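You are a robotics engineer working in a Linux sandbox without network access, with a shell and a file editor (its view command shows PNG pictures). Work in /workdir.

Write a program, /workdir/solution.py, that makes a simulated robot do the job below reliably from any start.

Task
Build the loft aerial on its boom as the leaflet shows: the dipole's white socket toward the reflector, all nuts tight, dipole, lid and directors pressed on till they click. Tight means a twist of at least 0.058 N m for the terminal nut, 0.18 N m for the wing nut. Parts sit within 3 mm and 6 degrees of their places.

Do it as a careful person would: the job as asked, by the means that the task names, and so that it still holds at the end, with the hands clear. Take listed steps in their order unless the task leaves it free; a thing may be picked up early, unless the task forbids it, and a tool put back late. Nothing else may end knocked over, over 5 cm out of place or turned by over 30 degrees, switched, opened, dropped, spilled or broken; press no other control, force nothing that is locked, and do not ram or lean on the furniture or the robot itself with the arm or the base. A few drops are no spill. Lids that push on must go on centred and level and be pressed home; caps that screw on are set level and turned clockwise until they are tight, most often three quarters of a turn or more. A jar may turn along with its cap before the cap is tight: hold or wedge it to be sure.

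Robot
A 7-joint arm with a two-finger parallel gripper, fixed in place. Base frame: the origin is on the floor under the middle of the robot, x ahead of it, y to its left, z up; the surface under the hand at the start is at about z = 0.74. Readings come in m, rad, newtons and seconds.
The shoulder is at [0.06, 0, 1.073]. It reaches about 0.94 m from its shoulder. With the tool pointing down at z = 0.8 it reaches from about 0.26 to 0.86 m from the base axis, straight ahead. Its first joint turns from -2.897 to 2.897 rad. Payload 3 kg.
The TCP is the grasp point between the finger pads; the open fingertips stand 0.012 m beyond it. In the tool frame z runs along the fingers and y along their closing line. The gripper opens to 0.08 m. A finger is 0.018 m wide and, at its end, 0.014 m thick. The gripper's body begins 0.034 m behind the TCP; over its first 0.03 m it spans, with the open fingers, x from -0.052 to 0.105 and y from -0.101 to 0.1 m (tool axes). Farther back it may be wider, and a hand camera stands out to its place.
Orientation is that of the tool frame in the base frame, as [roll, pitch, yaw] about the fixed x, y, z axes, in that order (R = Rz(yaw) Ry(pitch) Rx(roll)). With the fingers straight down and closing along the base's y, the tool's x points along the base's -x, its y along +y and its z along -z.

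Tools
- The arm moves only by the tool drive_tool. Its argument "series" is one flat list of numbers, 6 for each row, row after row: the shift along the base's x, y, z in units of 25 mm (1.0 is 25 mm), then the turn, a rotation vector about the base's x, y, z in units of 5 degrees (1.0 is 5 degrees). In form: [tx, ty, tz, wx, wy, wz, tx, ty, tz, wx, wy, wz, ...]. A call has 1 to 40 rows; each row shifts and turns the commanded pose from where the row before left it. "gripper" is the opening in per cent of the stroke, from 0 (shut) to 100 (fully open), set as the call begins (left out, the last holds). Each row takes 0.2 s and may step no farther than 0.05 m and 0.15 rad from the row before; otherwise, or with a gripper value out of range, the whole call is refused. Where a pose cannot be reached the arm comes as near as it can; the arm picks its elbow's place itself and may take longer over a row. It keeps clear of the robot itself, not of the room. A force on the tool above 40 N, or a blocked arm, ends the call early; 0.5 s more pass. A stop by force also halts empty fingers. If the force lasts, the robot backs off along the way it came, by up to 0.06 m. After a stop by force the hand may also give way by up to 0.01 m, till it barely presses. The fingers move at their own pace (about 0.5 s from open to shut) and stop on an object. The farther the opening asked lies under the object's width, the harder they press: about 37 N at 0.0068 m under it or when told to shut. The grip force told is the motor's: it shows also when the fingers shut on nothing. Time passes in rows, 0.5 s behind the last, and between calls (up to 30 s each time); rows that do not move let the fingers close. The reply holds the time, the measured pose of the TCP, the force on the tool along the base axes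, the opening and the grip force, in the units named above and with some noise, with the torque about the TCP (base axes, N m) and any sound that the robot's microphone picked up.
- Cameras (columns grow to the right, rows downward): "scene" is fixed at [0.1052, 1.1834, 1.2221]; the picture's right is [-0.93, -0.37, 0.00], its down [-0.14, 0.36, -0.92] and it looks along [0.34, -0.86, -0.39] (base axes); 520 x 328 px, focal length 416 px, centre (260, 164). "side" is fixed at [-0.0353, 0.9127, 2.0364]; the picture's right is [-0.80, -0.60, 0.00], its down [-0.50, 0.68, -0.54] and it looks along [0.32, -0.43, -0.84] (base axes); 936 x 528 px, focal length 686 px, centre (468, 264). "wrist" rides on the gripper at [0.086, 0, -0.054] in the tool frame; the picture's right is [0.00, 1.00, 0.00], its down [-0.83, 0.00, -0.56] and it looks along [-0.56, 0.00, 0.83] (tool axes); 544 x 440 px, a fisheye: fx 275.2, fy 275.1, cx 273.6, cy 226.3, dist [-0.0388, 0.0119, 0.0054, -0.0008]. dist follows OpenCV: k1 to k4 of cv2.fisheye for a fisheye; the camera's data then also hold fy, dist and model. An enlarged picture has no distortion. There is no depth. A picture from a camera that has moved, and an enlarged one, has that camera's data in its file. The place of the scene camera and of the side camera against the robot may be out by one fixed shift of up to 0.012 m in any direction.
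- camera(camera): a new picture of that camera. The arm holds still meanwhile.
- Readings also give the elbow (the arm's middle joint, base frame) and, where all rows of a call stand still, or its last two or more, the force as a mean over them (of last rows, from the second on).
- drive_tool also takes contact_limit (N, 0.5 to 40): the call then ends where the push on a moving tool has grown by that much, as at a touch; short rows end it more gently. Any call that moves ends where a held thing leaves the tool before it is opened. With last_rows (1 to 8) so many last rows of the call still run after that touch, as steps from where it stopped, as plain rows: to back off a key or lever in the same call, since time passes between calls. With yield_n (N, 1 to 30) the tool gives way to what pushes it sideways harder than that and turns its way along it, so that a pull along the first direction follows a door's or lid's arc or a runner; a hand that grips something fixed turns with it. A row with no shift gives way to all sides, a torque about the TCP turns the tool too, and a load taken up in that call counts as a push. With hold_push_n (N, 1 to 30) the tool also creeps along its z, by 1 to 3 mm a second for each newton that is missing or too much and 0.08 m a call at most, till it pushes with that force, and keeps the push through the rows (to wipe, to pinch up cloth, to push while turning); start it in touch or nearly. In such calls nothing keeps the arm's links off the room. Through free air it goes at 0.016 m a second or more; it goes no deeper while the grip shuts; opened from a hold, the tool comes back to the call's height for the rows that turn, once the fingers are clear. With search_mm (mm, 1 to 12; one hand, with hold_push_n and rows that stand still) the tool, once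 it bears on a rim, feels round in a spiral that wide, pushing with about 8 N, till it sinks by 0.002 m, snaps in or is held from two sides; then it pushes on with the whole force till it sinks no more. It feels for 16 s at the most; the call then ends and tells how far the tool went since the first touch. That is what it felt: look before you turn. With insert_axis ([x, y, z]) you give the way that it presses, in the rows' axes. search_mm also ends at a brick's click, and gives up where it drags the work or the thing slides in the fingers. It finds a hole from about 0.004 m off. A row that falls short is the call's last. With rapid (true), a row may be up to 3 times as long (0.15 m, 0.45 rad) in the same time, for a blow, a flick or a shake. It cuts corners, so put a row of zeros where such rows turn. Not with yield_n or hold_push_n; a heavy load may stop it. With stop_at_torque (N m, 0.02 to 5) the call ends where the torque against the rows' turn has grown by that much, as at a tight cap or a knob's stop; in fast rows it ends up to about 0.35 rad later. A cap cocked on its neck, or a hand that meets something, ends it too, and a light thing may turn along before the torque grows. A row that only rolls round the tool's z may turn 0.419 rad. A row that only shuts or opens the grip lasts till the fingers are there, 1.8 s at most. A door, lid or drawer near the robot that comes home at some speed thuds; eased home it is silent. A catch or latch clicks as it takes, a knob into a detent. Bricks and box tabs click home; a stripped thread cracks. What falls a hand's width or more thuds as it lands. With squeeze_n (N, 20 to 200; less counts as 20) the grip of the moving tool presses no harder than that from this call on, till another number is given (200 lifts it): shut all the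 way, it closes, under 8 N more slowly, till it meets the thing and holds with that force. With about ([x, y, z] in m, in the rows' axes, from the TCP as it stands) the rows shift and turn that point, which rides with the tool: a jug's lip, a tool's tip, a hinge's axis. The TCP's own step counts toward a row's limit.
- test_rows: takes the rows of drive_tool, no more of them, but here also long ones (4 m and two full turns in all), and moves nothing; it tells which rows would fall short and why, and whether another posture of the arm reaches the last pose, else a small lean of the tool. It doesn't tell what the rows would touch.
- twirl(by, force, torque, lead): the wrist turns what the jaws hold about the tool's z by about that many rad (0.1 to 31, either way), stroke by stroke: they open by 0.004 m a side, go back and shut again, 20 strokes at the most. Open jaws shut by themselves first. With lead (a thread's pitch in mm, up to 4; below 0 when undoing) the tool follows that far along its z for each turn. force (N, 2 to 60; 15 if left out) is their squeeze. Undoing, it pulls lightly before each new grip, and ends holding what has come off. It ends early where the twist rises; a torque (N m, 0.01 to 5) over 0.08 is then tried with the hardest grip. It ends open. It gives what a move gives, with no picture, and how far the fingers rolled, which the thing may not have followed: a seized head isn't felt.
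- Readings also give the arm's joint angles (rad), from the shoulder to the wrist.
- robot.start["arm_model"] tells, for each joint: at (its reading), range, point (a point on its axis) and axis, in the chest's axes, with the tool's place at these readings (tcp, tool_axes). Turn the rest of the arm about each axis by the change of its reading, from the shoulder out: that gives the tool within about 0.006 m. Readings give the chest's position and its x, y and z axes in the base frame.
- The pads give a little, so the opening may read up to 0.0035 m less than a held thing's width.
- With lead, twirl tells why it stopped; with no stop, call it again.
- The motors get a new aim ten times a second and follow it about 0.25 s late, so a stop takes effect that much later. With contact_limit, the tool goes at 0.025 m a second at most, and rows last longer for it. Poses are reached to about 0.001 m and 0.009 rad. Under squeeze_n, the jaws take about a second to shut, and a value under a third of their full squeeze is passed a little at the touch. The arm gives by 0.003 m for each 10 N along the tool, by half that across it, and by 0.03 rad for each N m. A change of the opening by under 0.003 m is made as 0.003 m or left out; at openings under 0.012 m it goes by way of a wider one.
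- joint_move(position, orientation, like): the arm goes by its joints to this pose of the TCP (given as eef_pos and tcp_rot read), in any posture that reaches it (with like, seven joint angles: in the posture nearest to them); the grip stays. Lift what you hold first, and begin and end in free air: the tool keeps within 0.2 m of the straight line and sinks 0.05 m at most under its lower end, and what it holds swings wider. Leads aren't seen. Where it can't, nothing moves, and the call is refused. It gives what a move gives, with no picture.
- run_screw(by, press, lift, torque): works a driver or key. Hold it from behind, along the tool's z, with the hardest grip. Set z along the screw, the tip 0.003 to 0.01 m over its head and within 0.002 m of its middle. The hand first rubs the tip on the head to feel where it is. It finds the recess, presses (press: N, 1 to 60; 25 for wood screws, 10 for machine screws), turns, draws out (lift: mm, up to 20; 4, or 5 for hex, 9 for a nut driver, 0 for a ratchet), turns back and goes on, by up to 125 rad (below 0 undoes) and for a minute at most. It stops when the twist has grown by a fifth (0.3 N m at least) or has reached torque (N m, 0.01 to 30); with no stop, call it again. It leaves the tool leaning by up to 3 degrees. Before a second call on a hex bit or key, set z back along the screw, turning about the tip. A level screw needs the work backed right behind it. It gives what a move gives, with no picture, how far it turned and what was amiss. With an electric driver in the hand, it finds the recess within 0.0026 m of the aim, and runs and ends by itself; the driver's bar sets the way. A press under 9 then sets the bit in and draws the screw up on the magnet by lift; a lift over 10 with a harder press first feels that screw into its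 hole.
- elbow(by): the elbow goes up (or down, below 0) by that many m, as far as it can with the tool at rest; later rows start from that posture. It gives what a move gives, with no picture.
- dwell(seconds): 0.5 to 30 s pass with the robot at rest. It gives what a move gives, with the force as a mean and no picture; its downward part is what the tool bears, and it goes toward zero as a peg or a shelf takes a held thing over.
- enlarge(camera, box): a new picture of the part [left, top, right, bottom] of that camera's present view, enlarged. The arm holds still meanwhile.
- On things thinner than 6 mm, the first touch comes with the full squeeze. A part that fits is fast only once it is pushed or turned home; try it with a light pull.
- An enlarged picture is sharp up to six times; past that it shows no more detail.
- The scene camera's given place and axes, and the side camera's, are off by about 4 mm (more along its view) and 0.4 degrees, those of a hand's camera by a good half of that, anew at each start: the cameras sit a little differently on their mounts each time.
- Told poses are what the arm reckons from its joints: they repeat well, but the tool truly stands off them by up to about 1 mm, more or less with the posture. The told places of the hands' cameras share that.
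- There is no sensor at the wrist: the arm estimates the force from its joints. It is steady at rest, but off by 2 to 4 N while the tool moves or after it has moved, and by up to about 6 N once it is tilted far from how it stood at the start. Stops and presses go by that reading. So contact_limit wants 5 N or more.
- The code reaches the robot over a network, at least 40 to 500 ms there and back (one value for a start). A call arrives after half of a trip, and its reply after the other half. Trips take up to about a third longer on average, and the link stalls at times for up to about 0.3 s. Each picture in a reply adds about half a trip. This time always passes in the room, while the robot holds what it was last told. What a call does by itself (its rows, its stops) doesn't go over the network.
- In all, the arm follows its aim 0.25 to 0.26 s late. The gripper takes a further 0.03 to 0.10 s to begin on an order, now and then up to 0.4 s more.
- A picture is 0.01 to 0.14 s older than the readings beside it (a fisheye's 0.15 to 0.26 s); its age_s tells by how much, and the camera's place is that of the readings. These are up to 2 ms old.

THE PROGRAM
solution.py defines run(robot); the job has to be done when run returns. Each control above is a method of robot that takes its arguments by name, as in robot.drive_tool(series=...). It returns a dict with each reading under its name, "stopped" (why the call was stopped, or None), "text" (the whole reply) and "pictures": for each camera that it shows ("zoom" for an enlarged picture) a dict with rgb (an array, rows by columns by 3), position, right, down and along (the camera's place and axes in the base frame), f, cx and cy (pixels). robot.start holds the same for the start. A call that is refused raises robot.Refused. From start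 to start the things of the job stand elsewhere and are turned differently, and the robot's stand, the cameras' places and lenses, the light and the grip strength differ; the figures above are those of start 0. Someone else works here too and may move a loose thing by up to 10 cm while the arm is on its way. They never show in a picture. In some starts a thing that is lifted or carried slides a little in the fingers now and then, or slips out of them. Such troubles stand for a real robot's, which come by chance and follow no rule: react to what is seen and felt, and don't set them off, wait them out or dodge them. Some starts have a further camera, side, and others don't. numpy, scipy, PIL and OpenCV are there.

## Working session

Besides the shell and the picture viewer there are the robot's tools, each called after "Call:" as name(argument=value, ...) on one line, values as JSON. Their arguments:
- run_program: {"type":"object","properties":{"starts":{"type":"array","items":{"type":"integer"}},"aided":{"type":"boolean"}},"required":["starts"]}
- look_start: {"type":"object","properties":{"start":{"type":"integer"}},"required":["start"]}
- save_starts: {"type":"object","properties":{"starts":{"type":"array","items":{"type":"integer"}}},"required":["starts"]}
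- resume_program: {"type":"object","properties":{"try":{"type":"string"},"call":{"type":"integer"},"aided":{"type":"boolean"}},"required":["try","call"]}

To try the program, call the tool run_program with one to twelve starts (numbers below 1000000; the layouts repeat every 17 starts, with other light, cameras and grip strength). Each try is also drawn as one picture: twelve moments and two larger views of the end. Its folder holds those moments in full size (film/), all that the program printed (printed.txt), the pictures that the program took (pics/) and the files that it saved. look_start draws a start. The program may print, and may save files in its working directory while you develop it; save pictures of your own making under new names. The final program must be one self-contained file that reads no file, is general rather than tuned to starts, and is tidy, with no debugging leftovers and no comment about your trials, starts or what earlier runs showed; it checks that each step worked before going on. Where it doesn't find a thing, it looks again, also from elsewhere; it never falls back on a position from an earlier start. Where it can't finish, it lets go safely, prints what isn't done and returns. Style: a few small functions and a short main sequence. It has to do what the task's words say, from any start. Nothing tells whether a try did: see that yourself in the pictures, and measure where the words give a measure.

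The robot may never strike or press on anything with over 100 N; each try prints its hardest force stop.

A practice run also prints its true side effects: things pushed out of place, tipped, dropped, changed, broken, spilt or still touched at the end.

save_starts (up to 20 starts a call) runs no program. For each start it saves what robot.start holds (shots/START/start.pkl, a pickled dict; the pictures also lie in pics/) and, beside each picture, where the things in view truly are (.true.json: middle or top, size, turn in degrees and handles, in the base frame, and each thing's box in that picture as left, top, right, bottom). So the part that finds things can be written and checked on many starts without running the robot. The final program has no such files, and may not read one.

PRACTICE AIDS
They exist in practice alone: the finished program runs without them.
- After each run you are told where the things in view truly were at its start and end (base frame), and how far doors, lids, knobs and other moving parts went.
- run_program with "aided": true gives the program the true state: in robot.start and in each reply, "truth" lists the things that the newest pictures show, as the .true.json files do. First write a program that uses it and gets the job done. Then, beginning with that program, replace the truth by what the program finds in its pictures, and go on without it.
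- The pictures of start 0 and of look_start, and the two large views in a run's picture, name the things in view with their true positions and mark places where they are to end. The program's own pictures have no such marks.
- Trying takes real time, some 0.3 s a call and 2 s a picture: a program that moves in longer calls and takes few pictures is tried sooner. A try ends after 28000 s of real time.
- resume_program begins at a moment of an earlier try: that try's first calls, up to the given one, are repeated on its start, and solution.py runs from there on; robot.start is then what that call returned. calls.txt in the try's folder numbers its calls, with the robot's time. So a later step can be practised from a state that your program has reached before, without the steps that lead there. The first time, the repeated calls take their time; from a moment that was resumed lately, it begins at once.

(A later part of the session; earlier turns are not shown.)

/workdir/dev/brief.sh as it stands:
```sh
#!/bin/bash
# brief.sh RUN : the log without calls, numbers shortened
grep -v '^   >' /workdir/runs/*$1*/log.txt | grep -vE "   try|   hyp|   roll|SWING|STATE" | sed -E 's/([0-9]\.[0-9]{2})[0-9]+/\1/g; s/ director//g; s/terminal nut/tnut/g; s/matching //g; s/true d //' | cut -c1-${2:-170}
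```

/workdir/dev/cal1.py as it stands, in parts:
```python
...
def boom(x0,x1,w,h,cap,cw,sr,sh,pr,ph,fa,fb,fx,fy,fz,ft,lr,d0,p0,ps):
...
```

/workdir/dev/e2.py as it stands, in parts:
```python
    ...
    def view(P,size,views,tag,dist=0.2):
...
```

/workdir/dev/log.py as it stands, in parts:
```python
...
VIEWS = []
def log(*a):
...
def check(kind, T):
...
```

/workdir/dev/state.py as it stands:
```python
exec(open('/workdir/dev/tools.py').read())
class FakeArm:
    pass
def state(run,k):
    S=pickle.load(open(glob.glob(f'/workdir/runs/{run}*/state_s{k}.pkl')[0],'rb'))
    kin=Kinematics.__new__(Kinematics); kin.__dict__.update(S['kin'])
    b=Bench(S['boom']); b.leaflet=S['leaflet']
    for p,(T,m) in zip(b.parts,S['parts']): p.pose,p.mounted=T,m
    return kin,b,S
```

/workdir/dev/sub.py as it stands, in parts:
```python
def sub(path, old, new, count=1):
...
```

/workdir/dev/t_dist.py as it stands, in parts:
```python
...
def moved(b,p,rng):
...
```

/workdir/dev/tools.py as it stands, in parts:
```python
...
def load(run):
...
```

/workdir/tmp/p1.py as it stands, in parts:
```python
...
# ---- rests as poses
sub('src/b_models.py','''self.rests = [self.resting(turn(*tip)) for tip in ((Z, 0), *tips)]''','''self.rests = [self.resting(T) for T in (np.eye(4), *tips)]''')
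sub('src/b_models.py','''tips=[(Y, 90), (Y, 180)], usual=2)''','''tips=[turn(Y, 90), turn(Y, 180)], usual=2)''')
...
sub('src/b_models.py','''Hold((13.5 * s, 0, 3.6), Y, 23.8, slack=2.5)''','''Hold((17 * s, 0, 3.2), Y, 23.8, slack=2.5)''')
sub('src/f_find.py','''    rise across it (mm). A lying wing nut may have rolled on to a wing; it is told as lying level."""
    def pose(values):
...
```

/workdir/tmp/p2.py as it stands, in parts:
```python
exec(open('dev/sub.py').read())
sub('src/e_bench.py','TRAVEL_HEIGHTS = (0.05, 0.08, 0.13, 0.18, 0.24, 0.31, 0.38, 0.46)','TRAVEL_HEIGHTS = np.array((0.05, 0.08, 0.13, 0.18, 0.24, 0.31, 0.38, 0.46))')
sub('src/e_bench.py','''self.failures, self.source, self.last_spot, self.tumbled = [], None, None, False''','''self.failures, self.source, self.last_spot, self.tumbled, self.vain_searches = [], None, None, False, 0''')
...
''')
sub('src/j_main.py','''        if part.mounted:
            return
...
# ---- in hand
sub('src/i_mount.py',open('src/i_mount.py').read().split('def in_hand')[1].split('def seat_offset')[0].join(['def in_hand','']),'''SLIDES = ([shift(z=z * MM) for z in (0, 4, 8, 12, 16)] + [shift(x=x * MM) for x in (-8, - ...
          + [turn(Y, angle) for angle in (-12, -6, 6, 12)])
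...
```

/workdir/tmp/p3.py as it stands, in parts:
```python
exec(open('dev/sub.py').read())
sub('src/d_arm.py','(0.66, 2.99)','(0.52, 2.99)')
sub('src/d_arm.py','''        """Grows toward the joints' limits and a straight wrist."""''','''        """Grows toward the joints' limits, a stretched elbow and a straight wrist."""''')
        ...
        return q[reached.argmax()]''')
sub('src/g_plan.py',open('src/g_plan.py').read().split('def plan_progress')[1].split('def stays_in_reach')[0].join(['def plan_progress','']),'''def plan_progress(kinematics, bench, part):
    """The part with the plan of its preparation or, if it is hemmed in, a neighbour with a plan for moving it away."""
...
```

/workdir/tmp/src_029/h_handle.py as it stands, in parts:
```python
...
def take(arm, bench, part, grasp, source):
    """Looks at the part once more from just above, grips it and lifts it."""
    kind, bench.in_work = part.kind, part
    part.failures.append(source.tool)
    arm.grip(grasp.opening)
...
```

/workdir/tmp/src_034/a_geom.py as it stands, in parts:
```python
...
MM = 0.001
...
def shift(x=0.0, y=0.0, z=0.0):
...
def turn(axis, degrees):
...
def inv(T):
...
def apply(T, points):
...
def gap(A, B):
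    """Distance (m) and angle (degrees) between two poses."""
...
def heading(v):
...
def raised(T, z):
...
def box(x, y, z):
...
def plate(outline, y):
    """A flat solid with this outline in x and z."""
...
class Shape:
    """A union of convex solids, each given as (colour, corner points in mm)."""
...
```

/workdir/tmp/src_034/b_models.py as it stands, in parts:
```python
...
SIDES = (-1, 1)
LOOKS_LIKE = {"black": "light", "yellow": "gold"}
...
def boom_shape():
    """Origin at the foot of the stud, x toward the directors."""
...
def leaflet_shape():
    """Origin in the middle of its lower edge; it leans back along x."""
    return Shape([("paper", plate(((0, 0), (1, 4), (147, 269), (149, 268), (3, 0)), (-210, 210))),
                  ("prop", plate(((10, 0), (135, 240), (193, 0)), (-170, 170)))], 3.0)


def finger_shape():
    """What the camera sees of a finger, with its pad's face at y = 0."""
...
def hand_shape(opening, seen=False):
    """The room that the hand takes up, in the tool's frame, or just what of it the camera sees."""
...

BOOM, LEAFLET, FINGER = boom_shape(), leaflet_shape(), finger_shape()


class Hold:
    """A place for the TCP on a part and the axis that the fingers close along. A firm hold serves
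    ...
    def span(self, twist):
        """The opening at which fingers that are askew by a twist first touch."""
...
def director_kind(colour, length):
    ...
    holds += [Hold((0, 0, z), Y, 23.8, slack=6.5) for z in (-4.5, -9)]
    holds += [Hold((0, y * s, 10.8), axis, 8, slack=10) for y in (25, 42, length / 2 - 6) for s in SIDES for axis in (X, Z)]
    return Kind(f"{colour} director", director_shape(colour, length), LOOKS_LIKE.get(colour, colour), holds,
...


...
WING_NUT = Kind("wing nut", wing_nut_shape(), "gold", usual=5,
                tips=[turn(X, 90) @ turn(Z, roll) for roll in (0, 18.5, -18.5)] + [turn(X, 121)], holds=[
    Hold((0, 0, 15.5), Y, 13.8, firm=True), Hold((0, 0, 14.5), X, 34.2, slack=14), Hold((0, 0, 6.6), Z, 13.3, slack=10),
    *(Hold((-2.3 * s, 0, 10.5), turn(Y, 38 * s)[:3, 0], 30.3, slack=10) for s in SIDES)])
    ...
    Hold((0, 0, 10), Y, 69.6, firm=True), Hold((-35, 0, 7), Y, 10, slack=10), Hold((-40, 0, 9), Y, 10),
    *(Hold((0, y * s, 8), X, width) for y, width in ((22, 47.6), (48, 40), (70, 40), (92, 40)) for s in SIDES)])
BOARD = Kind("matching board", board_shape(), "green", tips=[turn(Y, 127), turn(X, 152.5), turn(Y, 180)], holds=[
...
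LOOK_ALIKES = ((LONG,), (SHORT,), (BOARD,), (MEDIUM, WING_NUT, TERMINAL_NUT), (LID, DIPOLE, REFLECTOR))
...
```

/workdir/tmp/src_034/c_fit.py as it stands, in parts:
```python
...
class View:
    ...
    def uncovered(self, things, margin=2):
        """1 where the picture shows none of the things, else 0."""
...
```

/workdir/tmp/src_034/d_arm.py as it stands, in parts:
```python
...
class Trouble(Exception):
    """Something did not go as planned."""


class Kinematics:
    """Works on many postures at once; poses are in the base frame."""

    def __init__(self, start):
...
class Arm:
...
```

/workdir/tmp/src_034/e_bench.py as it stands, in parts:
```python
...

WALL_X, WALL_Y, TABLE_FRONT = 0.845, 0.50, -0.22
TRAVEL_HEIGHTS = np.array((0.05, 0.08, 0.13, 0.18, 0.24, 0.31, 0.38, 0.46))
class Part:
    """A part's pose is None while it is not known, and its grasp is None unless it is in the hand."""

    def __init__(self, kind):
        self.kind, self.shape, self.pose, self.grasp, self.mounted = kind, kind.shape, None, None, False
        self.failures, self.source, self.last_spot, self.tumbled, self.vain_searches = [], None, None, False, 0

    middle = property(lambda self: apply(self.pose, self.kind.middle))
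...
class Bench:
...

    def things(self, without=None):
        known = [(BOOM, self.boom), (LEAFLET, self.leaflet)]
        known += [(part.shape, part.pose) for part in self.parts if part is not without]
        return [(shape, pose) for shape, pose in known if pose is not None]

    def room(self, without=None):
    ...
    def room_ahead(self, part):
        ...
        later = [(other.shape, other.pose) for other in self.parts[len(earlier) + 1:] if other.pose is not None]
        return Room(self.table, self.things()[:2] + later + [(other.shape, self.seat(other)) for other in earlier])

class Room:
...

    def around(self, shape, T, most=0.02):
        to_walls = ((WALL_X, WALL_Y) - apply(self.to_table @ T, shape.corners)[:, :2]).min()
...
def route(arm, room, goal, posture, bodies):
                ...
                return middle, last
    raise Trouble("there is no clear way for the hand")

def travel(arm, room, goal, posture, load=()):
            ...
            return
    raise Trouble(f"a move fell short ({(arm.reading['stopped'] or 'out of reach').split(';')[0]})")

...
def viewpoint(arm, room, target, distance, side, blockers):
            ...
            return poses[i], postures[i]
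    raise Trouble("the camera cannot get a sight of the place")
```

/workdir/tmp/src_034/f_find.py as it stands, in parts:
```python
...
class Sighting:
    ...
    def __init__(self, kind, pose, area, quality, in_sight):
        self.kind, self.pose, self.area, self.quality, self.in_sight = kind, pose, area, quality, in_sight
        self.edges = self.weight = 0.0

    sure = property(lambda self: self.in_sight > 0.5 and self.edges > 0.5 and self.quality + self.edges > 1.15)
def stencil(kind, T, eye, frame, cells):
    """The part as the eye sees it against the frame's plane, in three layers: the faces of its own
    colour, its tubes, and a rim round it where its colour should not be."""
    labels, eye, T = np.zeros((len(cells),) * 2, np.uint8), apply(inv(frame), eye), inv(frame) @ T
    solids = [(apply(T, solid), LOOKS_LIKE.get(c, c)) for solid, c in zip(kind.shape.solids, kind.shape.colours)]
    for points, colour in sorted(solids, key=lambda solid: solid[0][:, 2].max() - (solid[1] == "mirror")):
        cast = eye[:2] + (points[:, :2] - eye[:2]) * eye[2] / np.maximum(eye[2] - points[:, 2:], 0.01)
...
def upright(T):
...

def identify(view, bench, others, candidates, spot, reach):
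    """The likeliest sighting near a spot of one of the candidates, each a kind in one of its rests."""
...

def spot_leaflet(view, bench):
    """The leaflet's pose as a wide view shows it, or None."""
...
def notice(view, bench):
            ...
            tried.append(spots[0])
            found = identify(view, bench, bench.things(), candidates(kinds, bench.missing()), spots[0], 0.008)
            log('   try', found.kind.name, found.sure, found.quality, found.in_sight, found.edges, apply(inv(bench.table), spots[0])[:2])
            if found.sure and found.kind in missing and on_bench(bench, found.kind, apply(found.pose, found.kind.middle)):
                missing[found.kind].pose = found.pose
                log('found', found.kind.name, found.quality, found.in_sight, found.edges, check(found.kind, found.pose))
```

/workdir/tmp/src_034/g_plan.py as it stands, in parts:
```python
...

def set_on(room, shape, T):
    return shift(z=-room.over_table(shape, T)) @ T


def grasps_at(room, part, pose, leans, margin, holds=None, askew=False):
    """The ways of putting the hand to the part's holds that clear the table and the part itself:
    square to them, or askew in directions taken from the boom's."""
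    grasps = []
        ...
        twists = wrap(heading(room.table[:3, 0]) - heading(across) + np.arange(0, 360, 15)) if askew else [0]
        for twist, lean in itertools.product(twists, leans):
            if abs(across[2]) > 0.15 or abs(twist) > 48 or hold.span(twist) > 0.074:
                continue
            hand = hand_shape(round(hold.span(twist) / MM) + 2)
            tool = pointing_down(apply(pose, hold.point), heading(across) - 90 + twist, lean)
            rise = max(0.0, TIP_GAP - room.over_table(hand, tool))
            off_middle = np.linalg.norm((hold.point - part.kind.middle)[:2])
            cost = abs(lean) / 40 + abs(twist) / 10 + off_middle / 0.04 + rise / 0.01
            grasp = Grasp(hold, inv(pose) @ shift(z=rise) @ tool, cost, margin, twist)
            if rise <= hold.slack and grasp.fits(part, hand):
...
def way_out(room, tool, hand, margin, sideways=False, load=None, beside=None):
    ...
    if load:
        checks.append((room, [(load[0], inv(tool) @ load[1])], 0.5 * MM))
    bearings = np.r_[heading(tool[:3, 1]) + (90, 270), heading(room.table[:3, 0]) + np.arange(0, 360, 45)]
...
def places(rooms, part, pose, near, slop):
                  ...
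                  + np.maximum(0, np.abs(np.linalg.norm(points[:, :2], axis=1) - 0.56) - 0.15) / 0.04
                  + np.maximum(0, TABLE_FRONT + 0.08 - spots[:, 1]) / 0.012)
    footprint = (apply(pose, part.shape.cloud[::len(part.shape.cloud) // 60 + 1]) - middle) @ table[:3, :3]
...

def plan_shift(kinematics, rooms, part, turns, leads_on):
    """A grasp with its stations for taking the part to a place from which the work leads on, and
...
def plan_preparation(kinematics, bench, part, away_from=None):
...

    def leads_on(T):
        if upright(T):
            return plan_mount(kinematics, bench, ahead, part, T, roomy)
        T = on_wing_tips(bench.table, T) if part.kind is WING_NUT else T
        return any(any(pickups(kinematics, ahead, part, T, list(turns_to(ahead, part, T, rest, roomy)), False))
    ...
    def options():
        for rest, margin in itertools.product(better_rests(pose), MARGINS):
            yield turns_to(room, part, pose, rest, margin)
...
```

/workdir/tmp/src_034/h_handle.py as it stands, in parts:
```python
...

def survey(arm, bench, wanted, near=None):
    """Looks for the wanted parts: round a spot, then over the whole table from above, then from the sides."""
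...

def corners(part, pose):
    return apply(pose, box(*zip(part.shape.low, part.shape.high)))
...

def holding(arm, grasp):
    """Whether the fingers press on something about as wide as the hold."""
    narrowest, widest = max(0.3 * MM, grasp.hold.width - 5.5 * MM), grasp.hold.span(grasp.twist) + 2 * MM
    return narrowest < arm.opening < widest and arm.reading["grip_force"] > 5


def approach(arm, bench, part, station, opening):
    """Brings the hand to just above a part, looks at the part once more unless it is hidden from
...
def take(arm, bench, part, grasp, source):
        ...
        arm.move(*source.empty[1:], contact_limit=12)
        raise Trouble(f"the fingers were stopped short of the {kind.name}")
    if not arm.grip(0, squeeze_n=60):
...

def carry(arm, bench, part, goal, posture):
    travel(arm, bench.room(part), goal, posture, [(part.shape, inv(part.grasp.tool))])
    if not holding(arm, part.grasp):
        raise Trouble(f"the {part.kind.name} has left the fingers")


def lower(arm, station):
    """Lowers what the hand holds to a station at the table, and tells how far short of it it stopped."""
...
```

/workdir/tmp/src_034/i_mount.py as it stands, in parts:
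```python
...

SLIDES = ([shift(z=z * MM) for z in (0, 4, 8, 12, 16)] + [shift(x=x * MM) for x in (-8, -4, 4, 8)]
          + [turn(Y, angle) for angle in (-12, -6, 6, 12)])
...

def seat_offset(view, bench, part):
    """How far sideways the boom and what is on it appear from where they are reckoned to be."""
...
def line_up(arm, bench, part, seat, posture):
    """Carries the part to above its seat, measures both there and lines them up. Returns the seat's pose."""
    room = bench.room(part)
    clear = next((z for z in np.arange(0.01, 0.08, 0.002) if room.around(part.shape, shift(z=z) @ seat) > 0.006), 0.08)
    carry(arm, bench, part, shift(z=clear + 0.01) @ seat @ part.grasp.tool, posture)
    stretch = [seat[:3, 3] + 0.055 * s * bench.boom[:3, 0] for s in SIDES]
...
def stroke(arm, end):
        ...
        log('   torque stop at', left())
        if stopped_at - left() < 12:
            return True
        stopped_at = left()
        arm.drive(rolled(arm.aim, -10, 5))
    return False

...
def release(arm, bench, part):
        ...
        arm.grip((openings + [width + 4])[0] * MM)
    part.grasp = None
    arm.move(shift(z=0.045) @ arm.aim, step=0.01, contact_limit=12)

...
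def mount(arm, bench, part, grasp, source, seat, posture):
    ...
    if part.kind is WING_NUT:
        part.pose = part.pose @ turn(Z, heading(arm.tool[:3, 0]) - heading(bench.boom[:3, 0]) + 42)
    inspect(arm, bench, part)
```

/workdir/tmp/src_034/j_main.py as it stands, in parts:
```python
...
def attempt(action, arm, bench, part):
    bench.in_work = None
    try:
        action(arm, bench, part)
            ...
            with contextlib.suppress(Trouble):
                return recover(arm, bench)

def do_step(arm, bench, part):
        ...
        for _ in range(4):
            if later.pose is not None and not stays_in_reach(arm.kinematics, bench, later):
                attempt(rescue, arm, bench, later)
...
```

```bash
cd /workdir && cat dev/sub.py && cat > tmp/ed.py <<'E'
exec(open('dev/sub.py').read())
# models
sub('src/b_models.py','''                  ("prop", plate(((10, 0), (135, 240), (193, 0)), (-170, 170)))], 3.0)''',
'''                  ("prop", plate(((10, 0), (135, 240), (193, 0)), (-170, 170))),
                  ("prop", box((3, 193), (-218, 218), (0, 1)))], 3.0)''')
sub('src/b_models.py','''BOOM, LEAFLET, FINGER = boom_shape(), leaflet_shape(), finger_shape()
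''','''BOOM, LEAFLET, FINGER = boom_shape(), leaflet_shape(), finger_shape()
NEXT_TABLE = Shape([("clutter", box((-560, -420), (-200, 85), (0, 25)))], 3.0)
''')
sub('src/b_models.py','''    holds += [Hold((0, y * s, 10.8), axis, 8, slack=10) for y in (25, 42, length / 2 - 6) for s in SIDES for axis in (X, Z)]''',
'''    holds += [Hold((0, y * s, 10.8), turn(Y, angle)[:3, 0], 8, slack=10)
              for y in (25, 42, length / 2 - 6) for s in SIDES for angle in range(0, 180, 45)]''')
sub('src/b_models.py','((22, 47.6), (48, 40), (70, 40), (92, 40))','((22, 47.6), (48, 40), (66, 40), (82, 40))')
# arm
sub('src/d_arm.py','''    """Something did not go as planned."""
''','''    """Something did not go as planned."""


class Bump(Trouble):
    """The hand or its load has met something that was not thought to be there."""
''')
# bench
sub('src/e_bench.py','''    """A part's pose is None while it is not known, and its grasp is None unless it is in the hand."""''',
'''    """A part's pose is None while it is not known, and its grasp is None unless it is in the hand.
    It may have tumbled into any of its rests, or lean on something; a glimpse needs a closer look."""''')
sub('src/e_bench.py','''        self.failures, self.source, self.last_spot, self.tumbled, self.vain_searches = [], None, None, False, 0
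''','''        self.failures, self.source, self.last_spot, self.vain_searches = [], None, None, 0
        self.tumbled = self.leans = self.glimpsed = False
''')
sub('src/e_bench.py','''    def things(self, without=None):
        known = [(BOOM, self.boom), (LEAFLET, self.leaflet)]
        known += [(part.shape, part.pose) for part in self.parts if part is not without]
        return [(shape, pose) for shape, pose in known if pose is not None]
''','''    def fixtures(self):
        return [(BOOM, self.boom), (NEXT_TABLE, self.table)] + [(LEAFLET, self.leaflet)] * (self.leaflet is not None)

    def things(self, without=None):
        return self.fixtures() + [(part.shape, part.pose) for part in self.parts if part is not without and part.pose is not None]
''')
sub('src/e_bench.py','self.things()[:2] + later','self.fixtures() + later')
sub('src/e_bench.py','''    raise Trouble(f"a move fell short ({(arm.reading['stopped'] or 'out of reach').split(';')[0]})")''',
'''    reason = (arm.reading["stopped"] or "out of reach").split(";")[0]
    raise (Bump if "force" in reason else Trouble)(f"a move fell short ({reason})")''')
# find
sub('src/f_find.py','''        self.edges = self.weight = 0.0
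''','''        self.edges, self.weight, self.leans = 0.0, 0.0, False
''')
sub('src/f_find.py','''    colour, its tubes, and a rim round it where its colour should not be."""
    labels, eye, T = np.zeros((len(cells),) * 2, np.uint8), apply(inv(frame), eye), inv(frame) @ T
    solids = [(apply(T, solid), LOOKS_LIKE.get(c, c)) for solid, c in zip(kind.shape.solids, kind.shape.colours)]
''','''    colour, its tubes, and a rim round it where its colour should not be. A standing screen mirrors the table."""
    labels, eye, T = np.zeros((len(cells),) * 2, np.uint8), apply(inv(frame), eye), inv(frame) @ T
    looks = {**LOOKS_LIKE, "mirror": "mirror" if upright(T) else "light"}
    solids = [(apply(T, solid), looks.get(c, c)) for solid, c in zip(kind.shape.solids, kind.shape.colours)]
''')
s=open('src/f_find.py').read()
a=s.index('def identify('); b=s.index('def spot_leaflet(')
s=s[:a]+'''def refine_leaning(view, room, kind, T, blockers):
    """Fits a part that leans on something, starting from a resting pose tipped each way."""
    along = T[:3, 1] if abs(T[2, 1]) < 0.5 else T[:3, 0]

    def fitted(roll, pitch):
        tip = np.r_[0, 0, 0, np.radians(roll * along + pitch * np.cross(along, Z))]
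        start = room.set_down(kind.shape, about_middle(kind, T, tip))
        values, share = fit(lambda at: [(view, kind.shape, about_middle(kind, start, at), view.hand() + blockers)],
                            (4 * MM, 4 * MM, 2 * MM, 0.2, 0.2, 0.2), (3, 1.5, 0.7, 0.35))
        return about_middle(kind, start, values), share

    return max(itertools.starmap(fitted, itertools.product((0, -30, 30), (0, -12, 12))), key=lambda found: found[1])


def identify(view, bench, others, kinds, tumbled, spot, reach):
    """The likeliest sighting near a spot of one of the kinds, in a usual rest unless it has tumbled."""
    open_sight, room = view.uncovered(others + view.hand()), Room(bench.table, others)
    sightings = [search(view, open_sight, bench.table, kind, rest, spot, reach + 0.4 * kind.radius)
                 for kind in kinds for rest in kind.rests[:None if kind in tumbled else kind.usual]]
    most = max(sighting.area * (sighting.in_sight > 0.5) for sighting in sightings)
    likely = [sighting for sighting in sightings if sighting.area > 0.7 * most and sighting.quality > 0.25]
    for sighting in likely:
        sighting.pose, sighting.edges = refine(view, sighting.kind, sighting.pose, others, max(3.0, 40 * sighting.kind.radius))
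    flat = max([sighting.edges for sighting in likely], default=0.0)
    for sighting in likely:
        kind = sighting.kind
        if flat < 0.7 and kind in tumbled and kind.radius > 0.03:
            pose, share = refine_leaning(view, room, kind, sighting.pose, others)
            off_rest = min(np.linalg.norm(pose[2, :3] - rest[2, :3]) for rest in kind.rests)
            if share > max(0.68, flat + 0.12) and off_rest > 0.06:
                sighting.pose, sighting.edges, sighting.leans = pose, share, True
        sighting.weight = sighting.area * (sighting.edges - 0.5) * len(outline(view, kind.shape, sighting.pose, others))
    log('   hyp', [(s.kind.name[:3] + '~' * s.leans, round(np.degrees(np.arccos(np.clip(s.pose[2, 2], -1, 1)))), round(57 * s.pose[2, 0]), round(float(s.area * 1e4), 1), round(float(s.quality), 2), round(s.edges, 2), round(float(s.weight * 1e2), 1)) for s in sightings if s.edges])
    return max(sightings, key=lambda sighting: (sighting.sure, sighting.weight))


'''+s[b:]
open('src/f_find.py','w').write(s)
sub('src/f_find.py','''            found = identify(view, bench, bench.things(), candidates(kinds, bench.missing()), spots[0], 0.008)
''','''            tumbled = {part.kind for part in bench.missing() if part.tumbled}
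            found = identify(view, bench, bench.things(), kinds, tumbled, spots[0], 0.008)
''')
sub('src/f_find.py','''                missing[found.kind].pose = found.pose
''','''                part = missing[found.kind]
                part.pose, part.leans, part.glimpsed = found.pose, found.leans, found.in_sight < 0.8
''')
sub('src/e_bench.py','''    def around(self, shape, T, most=0.02):''','''    def set_down(self, shape, T):
        return shift(z=-self.over_table(shape, T)) @ T

    def around(self, shape, T, most=0.02):''')
# plan
sub('src/g_plan.py','''def set_on(room, shape, T):
    return shift(z=-room.over_table(shape, T)) @ T


''','')
s=open('src/g_plan.py').read().replace('set_on(room, ','room.set_down('); open('src/g_plan.py','w').write(s)
sub('src/g_plan.py','''    square to them, or askew in directions taken from the boom's."""''','''    square to them, or askew: in directions taken from the boom's, and to holds that are not level."""''')
sub('src/g_plan.py','''        for twist, lean in itertools.product(twists, leans):
            if abs(across[2]) > 0.15 or abs(twist) > 48 or hold.span(twist) > 0.074:
                continue
            hand = hand_shape(round(hold.span(twist) / MM) + 2)
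''','''        slope = np.degrees(np.arcsin(min(1.0, abs(across[2]))))
        for twist, lean in itertools.product(twists, leans):
            skew = np.hypot(twist, slope * askew)
            if slope > (24 if askew and part.leans else 8.6) or skew > 48 or hold.span(skew) > 0.074:
                continue
            hand = hand_shape(round(hold.span(skew) / MM) + 2)
''')
sub('src/g_plan.py','''            cost = abs(lean) / 40 + abs(twist) / 10 + off_middle / 0.04 + rise / 0.01
            grasp = Grasp(hold, inv(pose) @ shift(z=rise) @ tool, cost, margin, twist)''','''            cost = abs(lean) / 40 + skew / 10 + off_middle / 0.04 + rise / 0.01
            grasp = Grasp(hold, inv(pose) @ shift(z=rise) @ tool, cost, margin, skew)''')
sub('src/g_plan.py','''        checks.append((room, [(load[0], inv(tool) @ load[1])], 0.5 * MM))''','''        checks.append((room, [(load[0], inv(tool) @ load[1])], min(0.5 * MM, room.around(*load) - 0.5 * MM)))''')
E
python3 tmp/ed.py; grep -n "twist" src/*.py | grep -v "^src/i_"
```

```text
def sub(path, old, new, count=1):
    path='/workdir/'+path
    s=open(path).read(); assert old in s, (path, old); open(path,'w').write(s.replace(old,new,count))
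src/b_models.py:122:    def span(self, twist):
src/b_models.py:123:        """The opening at which fingers that are askew by a twist first touch."""
src/b_models.py:124:        return (self.width + 0.018 * abs(np.sin(np.radians(twist)))) / np.cos(np.radians(twist))
src/g_plan.py:27:    hold askew by a twist; the part then turns somewhat as the fingers close."""
src/g_plan.py:29:    def __init__(self, hold, tool, cost, margin, twist=0):
src/g_plan.py:30:        self.hold, self.tool, self.cost, self.margin, self.twist = hold, tool, cost, margin, twist
src/g_plan.py:31:        self.opening = min(0.08, hold.span(twist) + 0.004 + 1.2 * margin)
src/g_plan.py:45:        twists = wrap(heading(room.table[:3, 0]) - heading(across) + np.arange(0, 360, 15)) if askew else [0]
src/g_plan.py:47:        for twist, lean in itertools.product(twists, leans):
src/g_plan.py:48:            skew = np.hypot(twist, slope * askew)
src/g_plan.py:52:            tool = pointing_down(apply(pose, hold.point), heading(across) - 90 + twist, lean)
src/g_plan.py:172:    moves, tried = places(rooms, part, settled, near, part.kind.radius * abs(np.sin(np.radians(grasp.twist)))), []
src/h_handle.py:67:    narrowest, widest = max(0.3 * MM, grasp.hold.width - 5.5 * MM), grasp.hold.span(grasp.twist) + 2 * MM
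src/h_handle.py:155:    log('PREP', moved.kind.name, 'hold', moved.kind.holds.index(grasp.hold), 'twist', grasp.twist, 'margin', grasp.margin, 'lean', np.degrees(np.arcsin(-source.tool[2, 0])), np.degrees(np.arcsin(-target.tool[2, 0])), 'to', apply(inv(bench.table), settled[:3, 3])[:2], 'tilt', np.degrees(np.arccos(np.clip([moved.pose[2, 2], settled[2, 2]], -1, 1))).round())
```

```bash
cd /workdir && cat > tmp/ed.py <<'E'
exec(open('dev/sub.py').read())
sub('src/g_plan.py','''        checks.append((room, [(load[0], inv(tool) @ load[1])], min(0.5 * MM, room.around(*load) - 0.5 * MM)))''',
'''        checks.append((room, [(load[0], inv(tool) @ load[1])], np.clip(room.around(*load) - MM, -2 * MM, 0.5 * MM)))''')
sub('src/g_plan.py','''                  + np.maximum(0, TABLE_FRONT + 0.08 - spots[:, 1]) / 0.012)''','''                  + np.maximum(0, TABLE_FRONT + EDGE_ROOM - spots[:, 1]) / 0.015)''')
sub('src/e_bench.py','WALL_X, WALL_Y, TABLE_FRONT = 0.845, 0.50, -0.22','WALL_X, WALL_Y, TABLE_FRONT, EDGE_ROOM = 0.845, 0.50, -0.22, 0.12')
sub('src/g_plan.py','''    def leads_on(T):
        if upright(T):''','''    def leads_on(T):
        if part.leans:
            return True
        if upright(T):''')
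sub('src/g_plan.py','''        for rest, margin in itertools.product(better_rests(pose), MARGINS):''','''        for rest, margin in itertools.product([] if part.leans else better_rests(pose), MARGINS):''')
sub('src/g_plan.py','''def plan_shift(''','''def off_the_edge(kinematics, room, station, bodies):
    """A pose close over a station's way out, as much farther from the table's edge as is wise and clear."""
    start = station.laden[-1]
    lack = TABLE_FRONT + EDGE_ROOM - apply(room.to_table, start[:3, 3])[1]
    for length, rise in itertools.product(np.arange(lack, 0.015, -0.02), (0.0, 0.02)):
        end = shift(*length * room.table[:3, 1] + rise * Z) @ start
        postures, reached = kinematics.solve(np.array([end, shift(z=0.1) @ end]), [station.posture] * 2, 12)
        way = between(start, end, 0.008) + between(end, shift(z=0.13) @ end, 0.012)
        if reached.all() and room.forearm_clear(kinematics, postures).all() and room.passable(bodies, way, MARGINS[0]):
            return end
    return start


def plan_shift(''')
s=open('src/h_handle.py').read()
a=s.index('def survey('); b=s.index('def corners(')
s=s[:a]+'''def overhead_looks(bench):
    return [(apply(bench.table, (x, y, 0)), 0.24, 0.45, Z)
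            for x, y in ((0.55, -0.05), (0.55, 0.17), (0.2, 0.12), (0.2, -0.07), (-0.15, -0.05), (-0.17, 0.17))]


def survey(arm, bench, wanted, near=None):
    """Looks for the wanted parts: round a spot, then over the whole table from above, then from the sides."""
    slants = ((0, -0.6, 1), (0.5, 0.3, 1), (-0.5, 0.3, 1))
    looks = [(near, 0.17, 0.33, side) for side in (Z, *slants) if near is not None] + overhead_looks(bench)
    looks += [(apply(bench.table, (x, y, 0)), 0.17, 0.33, side)
              for side in slants for x in (-0.25, -0.02, 0.2, 0.42, 0.65) for y in (-0.08, 0.14)]
    for look in looks:
        if all(part.pose is not None for part in wanted):
            return
        with contextlib.suppress(NoWay):
            notice(look_at(arm, bench, *look), bench)
        log('survey', len(VIEWS) - 1, 'missing', [part.kind.name for part in bench.missing()])
    for part in wanted:
        part.vain_searches += part.pose is None


def locate(arm, bench, part):
    """Measures a loose part from close by, and looks for it if it is not where it was."""
    kind, alike = part.kind, next(kinds for kinds in LOOK_ALIKES if part.kind in kinds)
    for side in (Z, (0, -0.5, 1), (0.4, 0.3, 1), (-0.4, 0.3, 1), Z)[part.tumbled or kind is WING_NUT:]:
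        if part.pose is None:
            survey(arm, bench, [part], part.last_spot)
        if part.pose is None:
            break
        view = look_at(arm, bench, part.middle, kind.radius + 0.03, 0.17 + kind.radius, side, part)
        found = identify(view, bench, bench.things(part), alike, [kind] * part.tumbled, part.middle, 0.02)
        log('locate', len(VIEWS) - 1, kind.name, 'as', found.kind.name, found.sure, 'q', found.quality, 'sight', found.in_sight, 'edges', found.edges, 'moved', np.linalg.norm(apply(found.pose, found.kind.middle) - part.middle) * 1000, 'up', found.pose[2, 2], 'LEANS' * found.leans, check(found.kind, found.pose))
        as_before = found.edges > 0.7 and gap(found.pose, part.pose)[0] < 6 * MM
        if found.kind is kind and (found.sure or as_before):
            part.pose, part.leans, part.glimpsed = found.pose, found.leans, False
            part.tumbled &= found.leans or not upright(found.pose)
            return
        part.lose(part.middle)
        part.tumbled = True
        notice(view, bench)
    raise Trouble(f"the {kind.name} was not found")


'''+s[b:]
open('src/h_handle.py','w').write(s)
sub('src/d_arm.py','''class Bump(Trouble):''','''class NoWay(Trouble):
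    """No move was found, and none was made."""


class Bump(Trouble):''')
sub('src/e_bench.py','raise Trouble("there is no clear way','raise NoWay("there is no clear way')
sub('src/e_bench.py','raise Trouble("the camera cannot get','raise NoWay("the camera cannot get')
sub('src/h_handle.py','raise Trouble(f"the fingers were stopped short','raise Bump(f"the fingers were stopped short')
sub('src/h_handle.py','''def carry(arm, bench, part, goal, posture):
    travel(arm, bench.room(part), goal, posture, [(part.shape, inv(part.grasp.tool))])
''','''def carry(arm, bench, part, goal, posture):
    """Takes a part that has just been lifted away from the table's edge, and then to a goal."""
    room, load = bench.room(part), (part.shape, inv(part.grasp.tool))
    inward = off_the_edge(arm.kinematics, room, part.source, [(hand_shape(round(arm.opening / MM)), np.eye(4)), load])
    if inward is part.source.laden[-1] or arm.move(inward, step=0.02):
        travel(arm, room, goal, posture, [load])
''')
sub('src/h_handle.py','''    if not holding(arm, part.grasp):
        raise Trouble(f"the {part.kind.name} has left the fingers")''','''    if arm.reading["stopped"] or not holding(arm, part.grasp):
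        raise Trouble(f"the {part.kind.name} has left the fingers")''')
E
python3 tmp/ed.py; sed -n '/^def prepare/,$p' src/h_handle.py | head -60
```

```text
def prepare(arm, bench, part):
    """Makes one move toward the part's standing upright where it can be taken for mounting."""
    if station := plan_levelling(arm.kinematics, bench.room(part), part):
        return level_wings(arm, bench, part, station)
    moved, plan = plan_progress(arm.kinematics, bench, part)
    if moved is not part:
        locate(arm, bench, moved)
        plan = plan_preparation(arm.kinematics, bench, moved, part)
    if not plan:
        part.failures.clear()
        raise Trouble(f"the hand cannot get at the {part.kind.name}")
    grasp, source, target, settled = plan
    log('PREP', moved.kind.name, 'hold', moved.kind.holds.index(grasp.hold), 'twist', grasp.twist, 'margin', grasp.margin, 'lean', np.degrees(np.arcsin(-source.tool[2, 0])), np.degrees(np.arcsin(-target.tool[2, 0])), 'to', apply(inv(bench.table), settled[:3, 3])[:2], 'tilt', np.degrees(np.arccos(np.clip([moved.pose[2, 2], settled[2, 2]], -1, 1))).round())
    take(arm, bench, moved, grasp, source)
    carry(arm, bench, moved, target.laden[-1], target.posture)
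    short = lower(arm, target)
    if short < 0.025:
        let_go(arm, moved, grasp, target, settled)
    if short > 0.005:
        raise Trouble(f"the {moved.kind.name} touched down early")
    moved.failures.clear()
    if moved is not part:
        locate(arm, bench, moved)


def recover(arm, bench):
    """Gets the hand free and empty after trouble, and looks for the part that was in work. If the
    hand still holds it, it first goes back to where it was taken."""
    part, spot = bench.in_work, np.r_[arm.tool[:2, 3], bench.table[2, 3]]
    if part and part.grasp and arm.opening > 0.3 * MM:
        arm.move(raised(arm.aim, min(arm.aim[2, 3] + 0.04, bench.boom[2, 3] + 0.08)), contact_limit=15)
        travel(arm, bench.room(part), part.source.laden[-1], part.source.posture, [(part.shape, inv(part.grasp.tool))])
        lower(arm, part.source)
        let_go(arm, part, part.grasp, part.source, part.pose)
    if part:
        part.lose(spot if part.grasp or part.pose is None else part.middle)
        part.tumbled = True
    arm.move(shift(z=0.04) @ arm.aim, contact_limit=15)
    if part:
        survey(arm, bench, [part], part.last_spot)
```

```bash
cd /workdir && python3 dev/st_drop.py '02[789]' 2>&1 | grep -v "dt [12][0-9][0-9]"; grep -c "touched down early" runs/0{27,28,29,33,34}*/log.txt | grep -v ":0"; grep -h TROUBLE runs/03[34]*/log.txt | sed -E 's/(red|blue|yellow) //; s/row [0-9]+/row/' | cut -c1-70 | sort | uniq -c | sort -rn | head -30
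```

```text
209 PREP lid h1 dt 20.7 rise 104 at [ 0.2  -0.13] scatter nan tilt None
210 PREP blue dir h2 dt 4.1 rise 87 at [0.49 0.19] scatter 120 tilt 90
208 PREP wing nut h1 dt 4.5 rise 59 at [-0.03 -0.16] scatter 282 tilt 90
209 PREP wing nut h1 dt 6.2 rise 173 at [ 0.04 -0.12] scatter 90 tilt 90
211 MOUN wing nut h0 dt 23.1 rise 115 at [ 0.03 -0.01] scatter nan tilt 0
runs/034_start223/log.txt:1
runs/034_start225/log.txt:1
runs/034_start226/log.txt:1
runs/034_start234/log.txt:1
     24 TROUBLE the camera cannot get a sight of the place
     19 TROUBLE the hand was stopped on its way
     18 TROUBLE the hand cannot get at the director
     16 TROUBLE the hand cannot get at the dipole
     14 TROUBLE the director is not where it was
     13 TROUBLE a move fell short (stopped in row: the held thing left the too
      6 TROUBLE the hand cannot get at the wing nut
      5 TROUBLE the terminal nut was not found
      4 TROUBLE a move fell short (out of reach)
      3 TROUBLE the dipole was not found
      2 TROUBLE the terminal nut is not where it was
      2 TROUBLE the reflector was not found
      2 TROUBLE the director was not found
      2 TROUBLE the director touched down early
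      1 TROUBLE the wing nut missed its stud
      1 TROUBLE the wing nut is not where it was
      1 TROUBLE the wing nut has shifted in the fingers
      1 TROUBLE the terminal nut did not come tight
      1 TROUBLE the reflector is not where it was
      1 TROUBLE the reflector does not go over its stud
      1 TROUBLE the matching board touched down early
      1 TROUBLE the lid touched down early
      1 TROUBLE the lid is not where it was
      1 TROUBLE the lid has shifted in the fingers
      1 TROUBLE the grip on the wing nut missed
      1 TROUBLE the grip on the director missed
      1 TROUBLE the grip on the dipole missed
      1 TROUBLE the dipole did not come up with the hand
      1 TROUBLE a move fell short (stopped in row: the force on the tool passegrep: runs/028*/log.txt: No such file or directory
```

```bash
cd /workdir && for r in 223 225 226; do dev/brief.sh 034_start$r 150 | grep -B5 -A4 "touched down early" | grep -vE "^(locate|standoff)"; echo; done; dev/brief.sh 029_start211 150 | awk '/MOUNT wing/{f=1} f' | head -14; grep -B6 -A6 -hE "TROUBLE the (wing nut|lid) has shifted|TROUBLE the wing nut missed" <(for r in runs/03[34]*; do dev/brief.sh $(basename $r) 150; done) | grep -vE "^(locate|standoff)"
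```

```text
PREP lid hold 0 twist 0 margin 0.00 lean 0.0 0.0 to [-0.16, -0.13] tilt [0.0, 0.0]
gripped 47.6 47.6 [0.00, 0.22, 0.33]
down [-0.18, -0.14, 16.73]
TROUBLE the lid touched down early
found lid 0.91 0.99 1.0 [[-1.2, 0.2, 0.5] tilt 0 yaw 173.0 vs 172.8]
survey 30 missing []
PREP yellow hold 15 twist 0 margin 0.00 lean 0.0 0.0 to [0.65, -0.13] tilt [90.0, 90.0]

PREP yellow hold 5 twist 0 margin 0.00 lean 34.0 -48.0 to [0.57, 0.08] tilt [180.0, 90.0]
gripped 23.8 23.8 [0.09, -0.15, -0.35]
down [0.24, -1.03, 18.07]
TROUBLE the yellow touched down early
found yellow 0.70 0.99 0.9 [[0.3, 0.7, 0.3] tilt 90 yaw 85.0 vs 85.8]
survey 87 missing []
PREP yellow hold 2 twist 0 margin 0.00 lean -52.0 34.0 to [0.55, 0.08] tilt [90.0, 0.0]

PREP board hold 0 twist -14.66 margin 0.00 lean -18.0 -18.0 to [0.71, 0.02] tilt [0.0, 0.0]
gripped 13.1 14.0 [0.32, -0.23, 0.96]
down [-0.16, 0.33, 12.16]
TROUBLE the board touched down early
found board 0.90 0.99 1.0 [[-1.5, 0.8, 0.3] tilt 0 yaw -52.0 vs 127.8]
survey 29 missing []
PREP tnut hold 7 twist 0 margin 0.00 lean -40.0 -40.0 to [0.40, -0.14] tilt [90.0, 90.0]

MOUNT wing nut hold 0 margin 0.00 q7 -1.35
standoff 34 0.82 [-0.05, -0.37, 0.0] 0.27 [[0.9, 0.6, 0.4] tilt 0 yaw 180.0 vs -0.3]
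gripped 12.9 13.8 [0.62, -0.12, 0.47]
in hand 35 wing nut 0.30 [-1.37, 0.20, -1.50] [-0.05, -0.17, -0.02] [[1.4, 0.4, 2.0] tilt 0 yaw 112.0 vs -45.3]
TROUBLE the wing nut has shifted in the fingers
down [0.02, -0.02, 0.27]
found wing nut 0.60 0.99 0.78 [[2.0, -0.4, 0.4] tilt 0 yaw 157.0 vs 157.0]
survey 36 missing []
locate 37 wing nut as wing nut True q 0.78 sight 0.99 edges 0.93 moved 0.58 up 1.0 [[1.5, -0.1, 0.4] tilt 0 yaw 157.0 vs 157.0]
MOUNT wing nut hold 0 margin 0.00 q7 -1.35
standoff 38 0.80 [-0.26, 0.13, 0.0] 0.01 [[1.2, 0.0, 0.4] tilt 0 yaw 157.0 vs 157.0]
gripped 12.7 13.8 [0.05, 0.56, 0.07]
in hand 39 wing nut 0.66 [-1.76, -0.43, -1.92] [0.04, -0.14, 0.17] [[0.4, 0.1, 1.6] tilt 0 yaw 135.0 vs 135.0]
seat 0.85 [0.16, 0.17, -1.69]
MOUNT wing nut hold 0 margin 0.00 q7 -0.83
gripped 12.7 13.8 [-0.71, -0.14, 0.86]
in hand 40 wing nut 0.64 [-0.45, -0.57, -1.18] [0.03, -0.14, 0.31] [[-0.4, 0.7, 0.5] tilt 0 yaw -91.0 vs -90.5] 
seat 0.87 [-0.21, 0.47, -2.18]
   where [5.09, 1.91, 2.37]
TROUBLE the wing nut missed its stud
down [-0.01, -0.34, 1.16]
survey 41 missing ['wing nut']
found wing nut 0.76 0.99 0.87 [[1.2, -0.5, 0.4] tilt 0 yaw 40.0 vs 37.6]
survey 42 missing []
MOUNT wing nut hold 0 margin 0.00 q7 -0.83
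--
down [-0.10, -0.31, 0.61]
MOUNT lid hold 0 margin 0.00 q7 -2.62
gripped 47.7 47.6 [0.18, 0.07, 0.01]
in hand 65 lid 0.98 [0.64, 0.01, 8.92] [-0.02, 0.00, 0.39] [[-1.7, -0.9, 1.3] tilt 0 yaw 134.0 vs 134.4] [0.15, 0.81, 0.98, 0.98, 0.5, 0.07, 0.15, 0.1
TROUBLE the lid has shifted in the fingers
down [-0.01, -0.32, 9.81]
found lid 0.90 0.99 1.0 [[-0.6, -0.6, 0.5] tilt 0 yaw 135.0 vs 135.0]
survey 66 missing []
MOUNT lid hold 0 margin 0.00 q7 -2.62
--
down [0.15, 0.12, 3.24]
MOUNT wing nut hold 0 margin 0.00 q7 -1.53
gripped 12.6 13.8 [-0.20, -0.07, -0.30]
in hand 47 wing nut 0.28 [-1.06, -0.04, -1.16] [0.04, -0.10, -0.08] [[0.9, 2.9, 1.8] tilt 0 yaw -100.0 vs -89.6] 
TROUBLE the wing nut has shifted in the fingers
down [-0.00, -0.17, 0.19]
survey 48 missing ['wing nut']
survey 49 missing ['wing nut']
found wing nut 0.72 0.99 0.94 [[-1.9, 3.2, 0.4] tilt 0 yaw 22.0 vs 21.7]
survey 50 missing []
```

```bash
cd /workdir && cat > tmp/ed.py <<'E'
exec(open('dev/sub.py').read())
s=open('src/h_handle.py').read()
a=s.index('    short = lower(arm, target)'); 
s=s[:a]+'''    early = lower(arm, target) > (0.025 if moved.leans else 0.005)
    if early and not slid_onto_table(arm, bench, moved):
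        raise Bump(f"the {moved.kind.name} touched down early")
    let_go(arm, moved, grasp, target, settled)
    moved.failures.clear()
    moved.tumbled |= early
    moved.glimpsed = True
    if moved is not part:
        locate(arm, bench, moved)


def recover(arm, bench, bumped):
    """Gets the hand free and empty after trouble, and looks for the part that was in work; after a
    bump, at all the others too. If the hand still holds the part, it first goes back to where it was taken."""
    part = bench.in_work
    if part.grasp and arm.opening > 0.3 * MM:
        arm.move(raised(arm.aim, min(arm.aim[2, 3] + 0.04, bench.boom[2, 3] + 0.08)), contact_limit=15)
        travel(arm, bench.room(part), part.source.laden[-1], part.source.posture, [(part.shape, inv(part.grasp.tool))])
        lower(arm, part.source)
        let_go(arm, part, part.grasp, part.source, part.pose)
    if part.pose is not None:
        part.lose(np.r_[arm.tool[:2, 3], bench.table[2, 3]] if part.grasp else part.middle)
    part.tumbled = True
    arm.move(shift(z=0.04) @ arm.aim, contact_limit=15)
    for look in overhead_looks(bench) * bumped:
        notice(look_at(arm, bench, *look), bench)
    survey(arm, bench, [other for other in bench.missing() if other is part or not other.vain_searches], part.last_spot)
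'''
open('src/h_handle.py','w').write(s)
# move in_hand to the handling section
m=open('src/i_mount.py').read()
a=m.index('SLIDES = '); b=m.index('def seat_offset(')
block=m[a:b]; m=m[:a]+'\n'.lstrip('\n')+m[b:]
open('src/i_mount.py','w').write(m)
slides,func=block.split('\n\n\n',1)
sub('src/h_handle.py','''def holding(arm, grasp):''',slides+'''


def holding(arm, grasp):''')
sub('src/h_handle.py','''def approach(arm''',func+'''def approach(arm''')
sub('src/h_handle.py','''def prepare(arm''','''def slid_onto_table(arm, bench, part):
    """Whether the camera shows the held part standing on the table, lower in the fingers than it was."""
    view = arm.look(corners(part, arm.tool @ inv(part.grasp.tool)), 0.02)
    held, share = in_hand(view, part, bench.things(part))
    return share > 0.5 and bench.room(part).over_table(part.shape, arm.tool @ inv(held)) < 5 * MM


def prepare(arm''')
sub('src/i_mount.py','''        if stopped_at - left() < 12:
            return True
        stopped_at = left()
        arm.drive(rolled(arm.aim, -10, 5))
    return False''','''        gained, stopped_at = stopped_at - left(), left()
        arm.drive(rolled(arm.aim, -12, 5))
        if gained < 12:
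            return True
    return False''')
sub('src/i_mount.py','heading(bench.boom[:3, 0]) + 42)','heading(bench.boom[:3, 0]) + 30)')
sub('src/i_mount.py','''    part.grasp = None
    arm.move(shift(z=0.045) @ arm.aim, step=0.01, contact_limit=12)''','''    part.grasp, above = None, shift(z=0.045) @ arm.aim
    if not any(arm.move(above, step=0.01, contact_limit=12) for _ in range(3)):
        raise Trouble(f"the fingers are caught on the {part.kind.name}")''')
sub('src/j_main.py','''    room = bench.room(part)
    for margin in MARGINS:
''','''    room = bench.room(part)
    for margin in () if part.leans else MARGINS:
''')
sub('src/j_main.py','    bench.in_work = None\n','    bench.in_work = part\n')
sub('src/j_main.py','return recover(arm, bench)','return recover(arm, bench, isinstance(trouble, Bump))')
sub('src/j_main.py','''            if later.pose is not None and not stays_in_reach(arm.kinematics, bench, later):''','''            if later.pose is not None and (later.glimpsed or not stays_in_reach(arm.kinematics, bench, later)):''')
sub('src/j_main.py','''        prepare(arm, bench, part)
        locate(arm, bench, part)
''','''        prepare(arm, bench, part)
''')
sub('src/h_handle.py','''    moved.glimpsed = True
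    if moved is not part:
        locate(arm, bench, moved)
''','''    locate(arm, bench, moved) if moved is not part else None
''')
E
python3 tmp/ed.py; sed -n '/^def prepare/,/^def recover/p' src/h_handle.py; head -12 src/i_mount.py; sed -n '/^def advance/,/^def look_round/p' src/j_main.py
```

```text
def prepare(arm, bench, part):
    """Makes one move toward the part's standing upright where it can be taken for mounting."""
    if station := plan_levelling(arm.kinematics, bench.room(part), part):
        return level_wings(arm, bench, part, station)
    moved, plan = plan_progress(arm.kinematics, bench, part)
    if moved is not part:
        locate(arm, bench, moved)
        plan = plan_preparation(arm.kinematics, bench, moved, part)
    if not plan:
        part.failures.clear()
        raise Trouble(f"the hand cannot get at the {part.kind.name}")
    grasp, source, target, settled = plan
    log('PREP', moved.kind.name, 'hold', moved.kind.holds.index(grasp.hold), 'twist', grasp.twist, 'margin', grasp.margin, 'lean', np.degrees(np.arcsin(-source.tool[2, 0])), np.degrees(np.arcsin(-target.tool[2, 0])), 'to', apply(inv(bench.table), settled[:3, 3])[:2], 'tilt', np.degrees(np.arccos(np.clip([moved.pose[2, 2], settled[2, 2]], -1, 1))).round())
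    take(arm, bench, moved, grasp, source)
    carry(arm, bench, moved, target.laden[-1], target.posture)
    early = lower(arm, target) > (0.025 if moved.leans else 0.005)
    if early and not slid_onto_table(arm, bench, moved):
        raise Bump(f"the {moved.kind.name} touched down early")
    let_go(arm, moved, grasp, target, settled)
    moved.failures.clear()
    moved.tumbled |= early
    locate(arm, bench, moved) if moved is not part else None


def recover(arm, bench, bumped):


# ---------------------------------------------------------------- mounting

def seat_offset(view, bench, part):
    """How far sideways the boom and what is on it appear from where they are reckoned to be."""
    fixed = [(BOOM, bench.boom)] + [(other.shape, other.pose) for other in bench.parts if other.mounted]
    front = view.hand() + [(part.shape, view.tool @ inv(part.grasp.tool))]

    def scene(values):
        things = [(shape, shift(*values) @ T) for shape, T in fixed]
        return [(view, *thing, front + [other for other in things if other is not thing]) for thing in things]
def advance(arm, bench, part):
    """Mounts the part if it stands ready, else makes one move toward that."""
    locate(arm, bench, part)
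    room = bench.room(part)
    for margin in () if part.leans else MARGINS:
        if plan := plan_mount(arm.kinematics, bench, room, part, part.pose, margin):
            return mount(arm, bench, part, *plan)
    return prepare(arm, bench, part)


def rescue(arm, bench, part):
    """Moves a part out of the way of what is yet to be mounted."""
    locate(arm, bench, part)
    if not stays_in_reach(arm.kinematics, bench, part):
        prepare(arm, bench, part)


def attempt(action, arm, bench, part):
    bench.in_work = part
    try:
        action(arm, bench, part)
    except Trouble as trouble:
        print(f"Starting again: {trouble}.")
        log('TROUBLE', trouble)
        for _ in range(3):
            with contextlib.suppress(Trouble):
                return recover(arm, bench, isinstance(trouble, Bump))


def do_step(arm, bench, part):
    for later in bench.parts[bench.parts.index(part) + 1:]:
        for _ in range(4):
            if later.pose is not None and (later.glimpsed or not stays_in_reach(arm.kinematics, bench, later)):
                attempt(rescue, arm, bench, later)
    for _ in range(20):
        attempt(advance, arm, bench, part)
        if part.mounted:
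            return
        if part.vain_searches > 2:
            break
    raise Trouble(f"the {part.kind.name} could not be mounted")


def look_round(arm):
```

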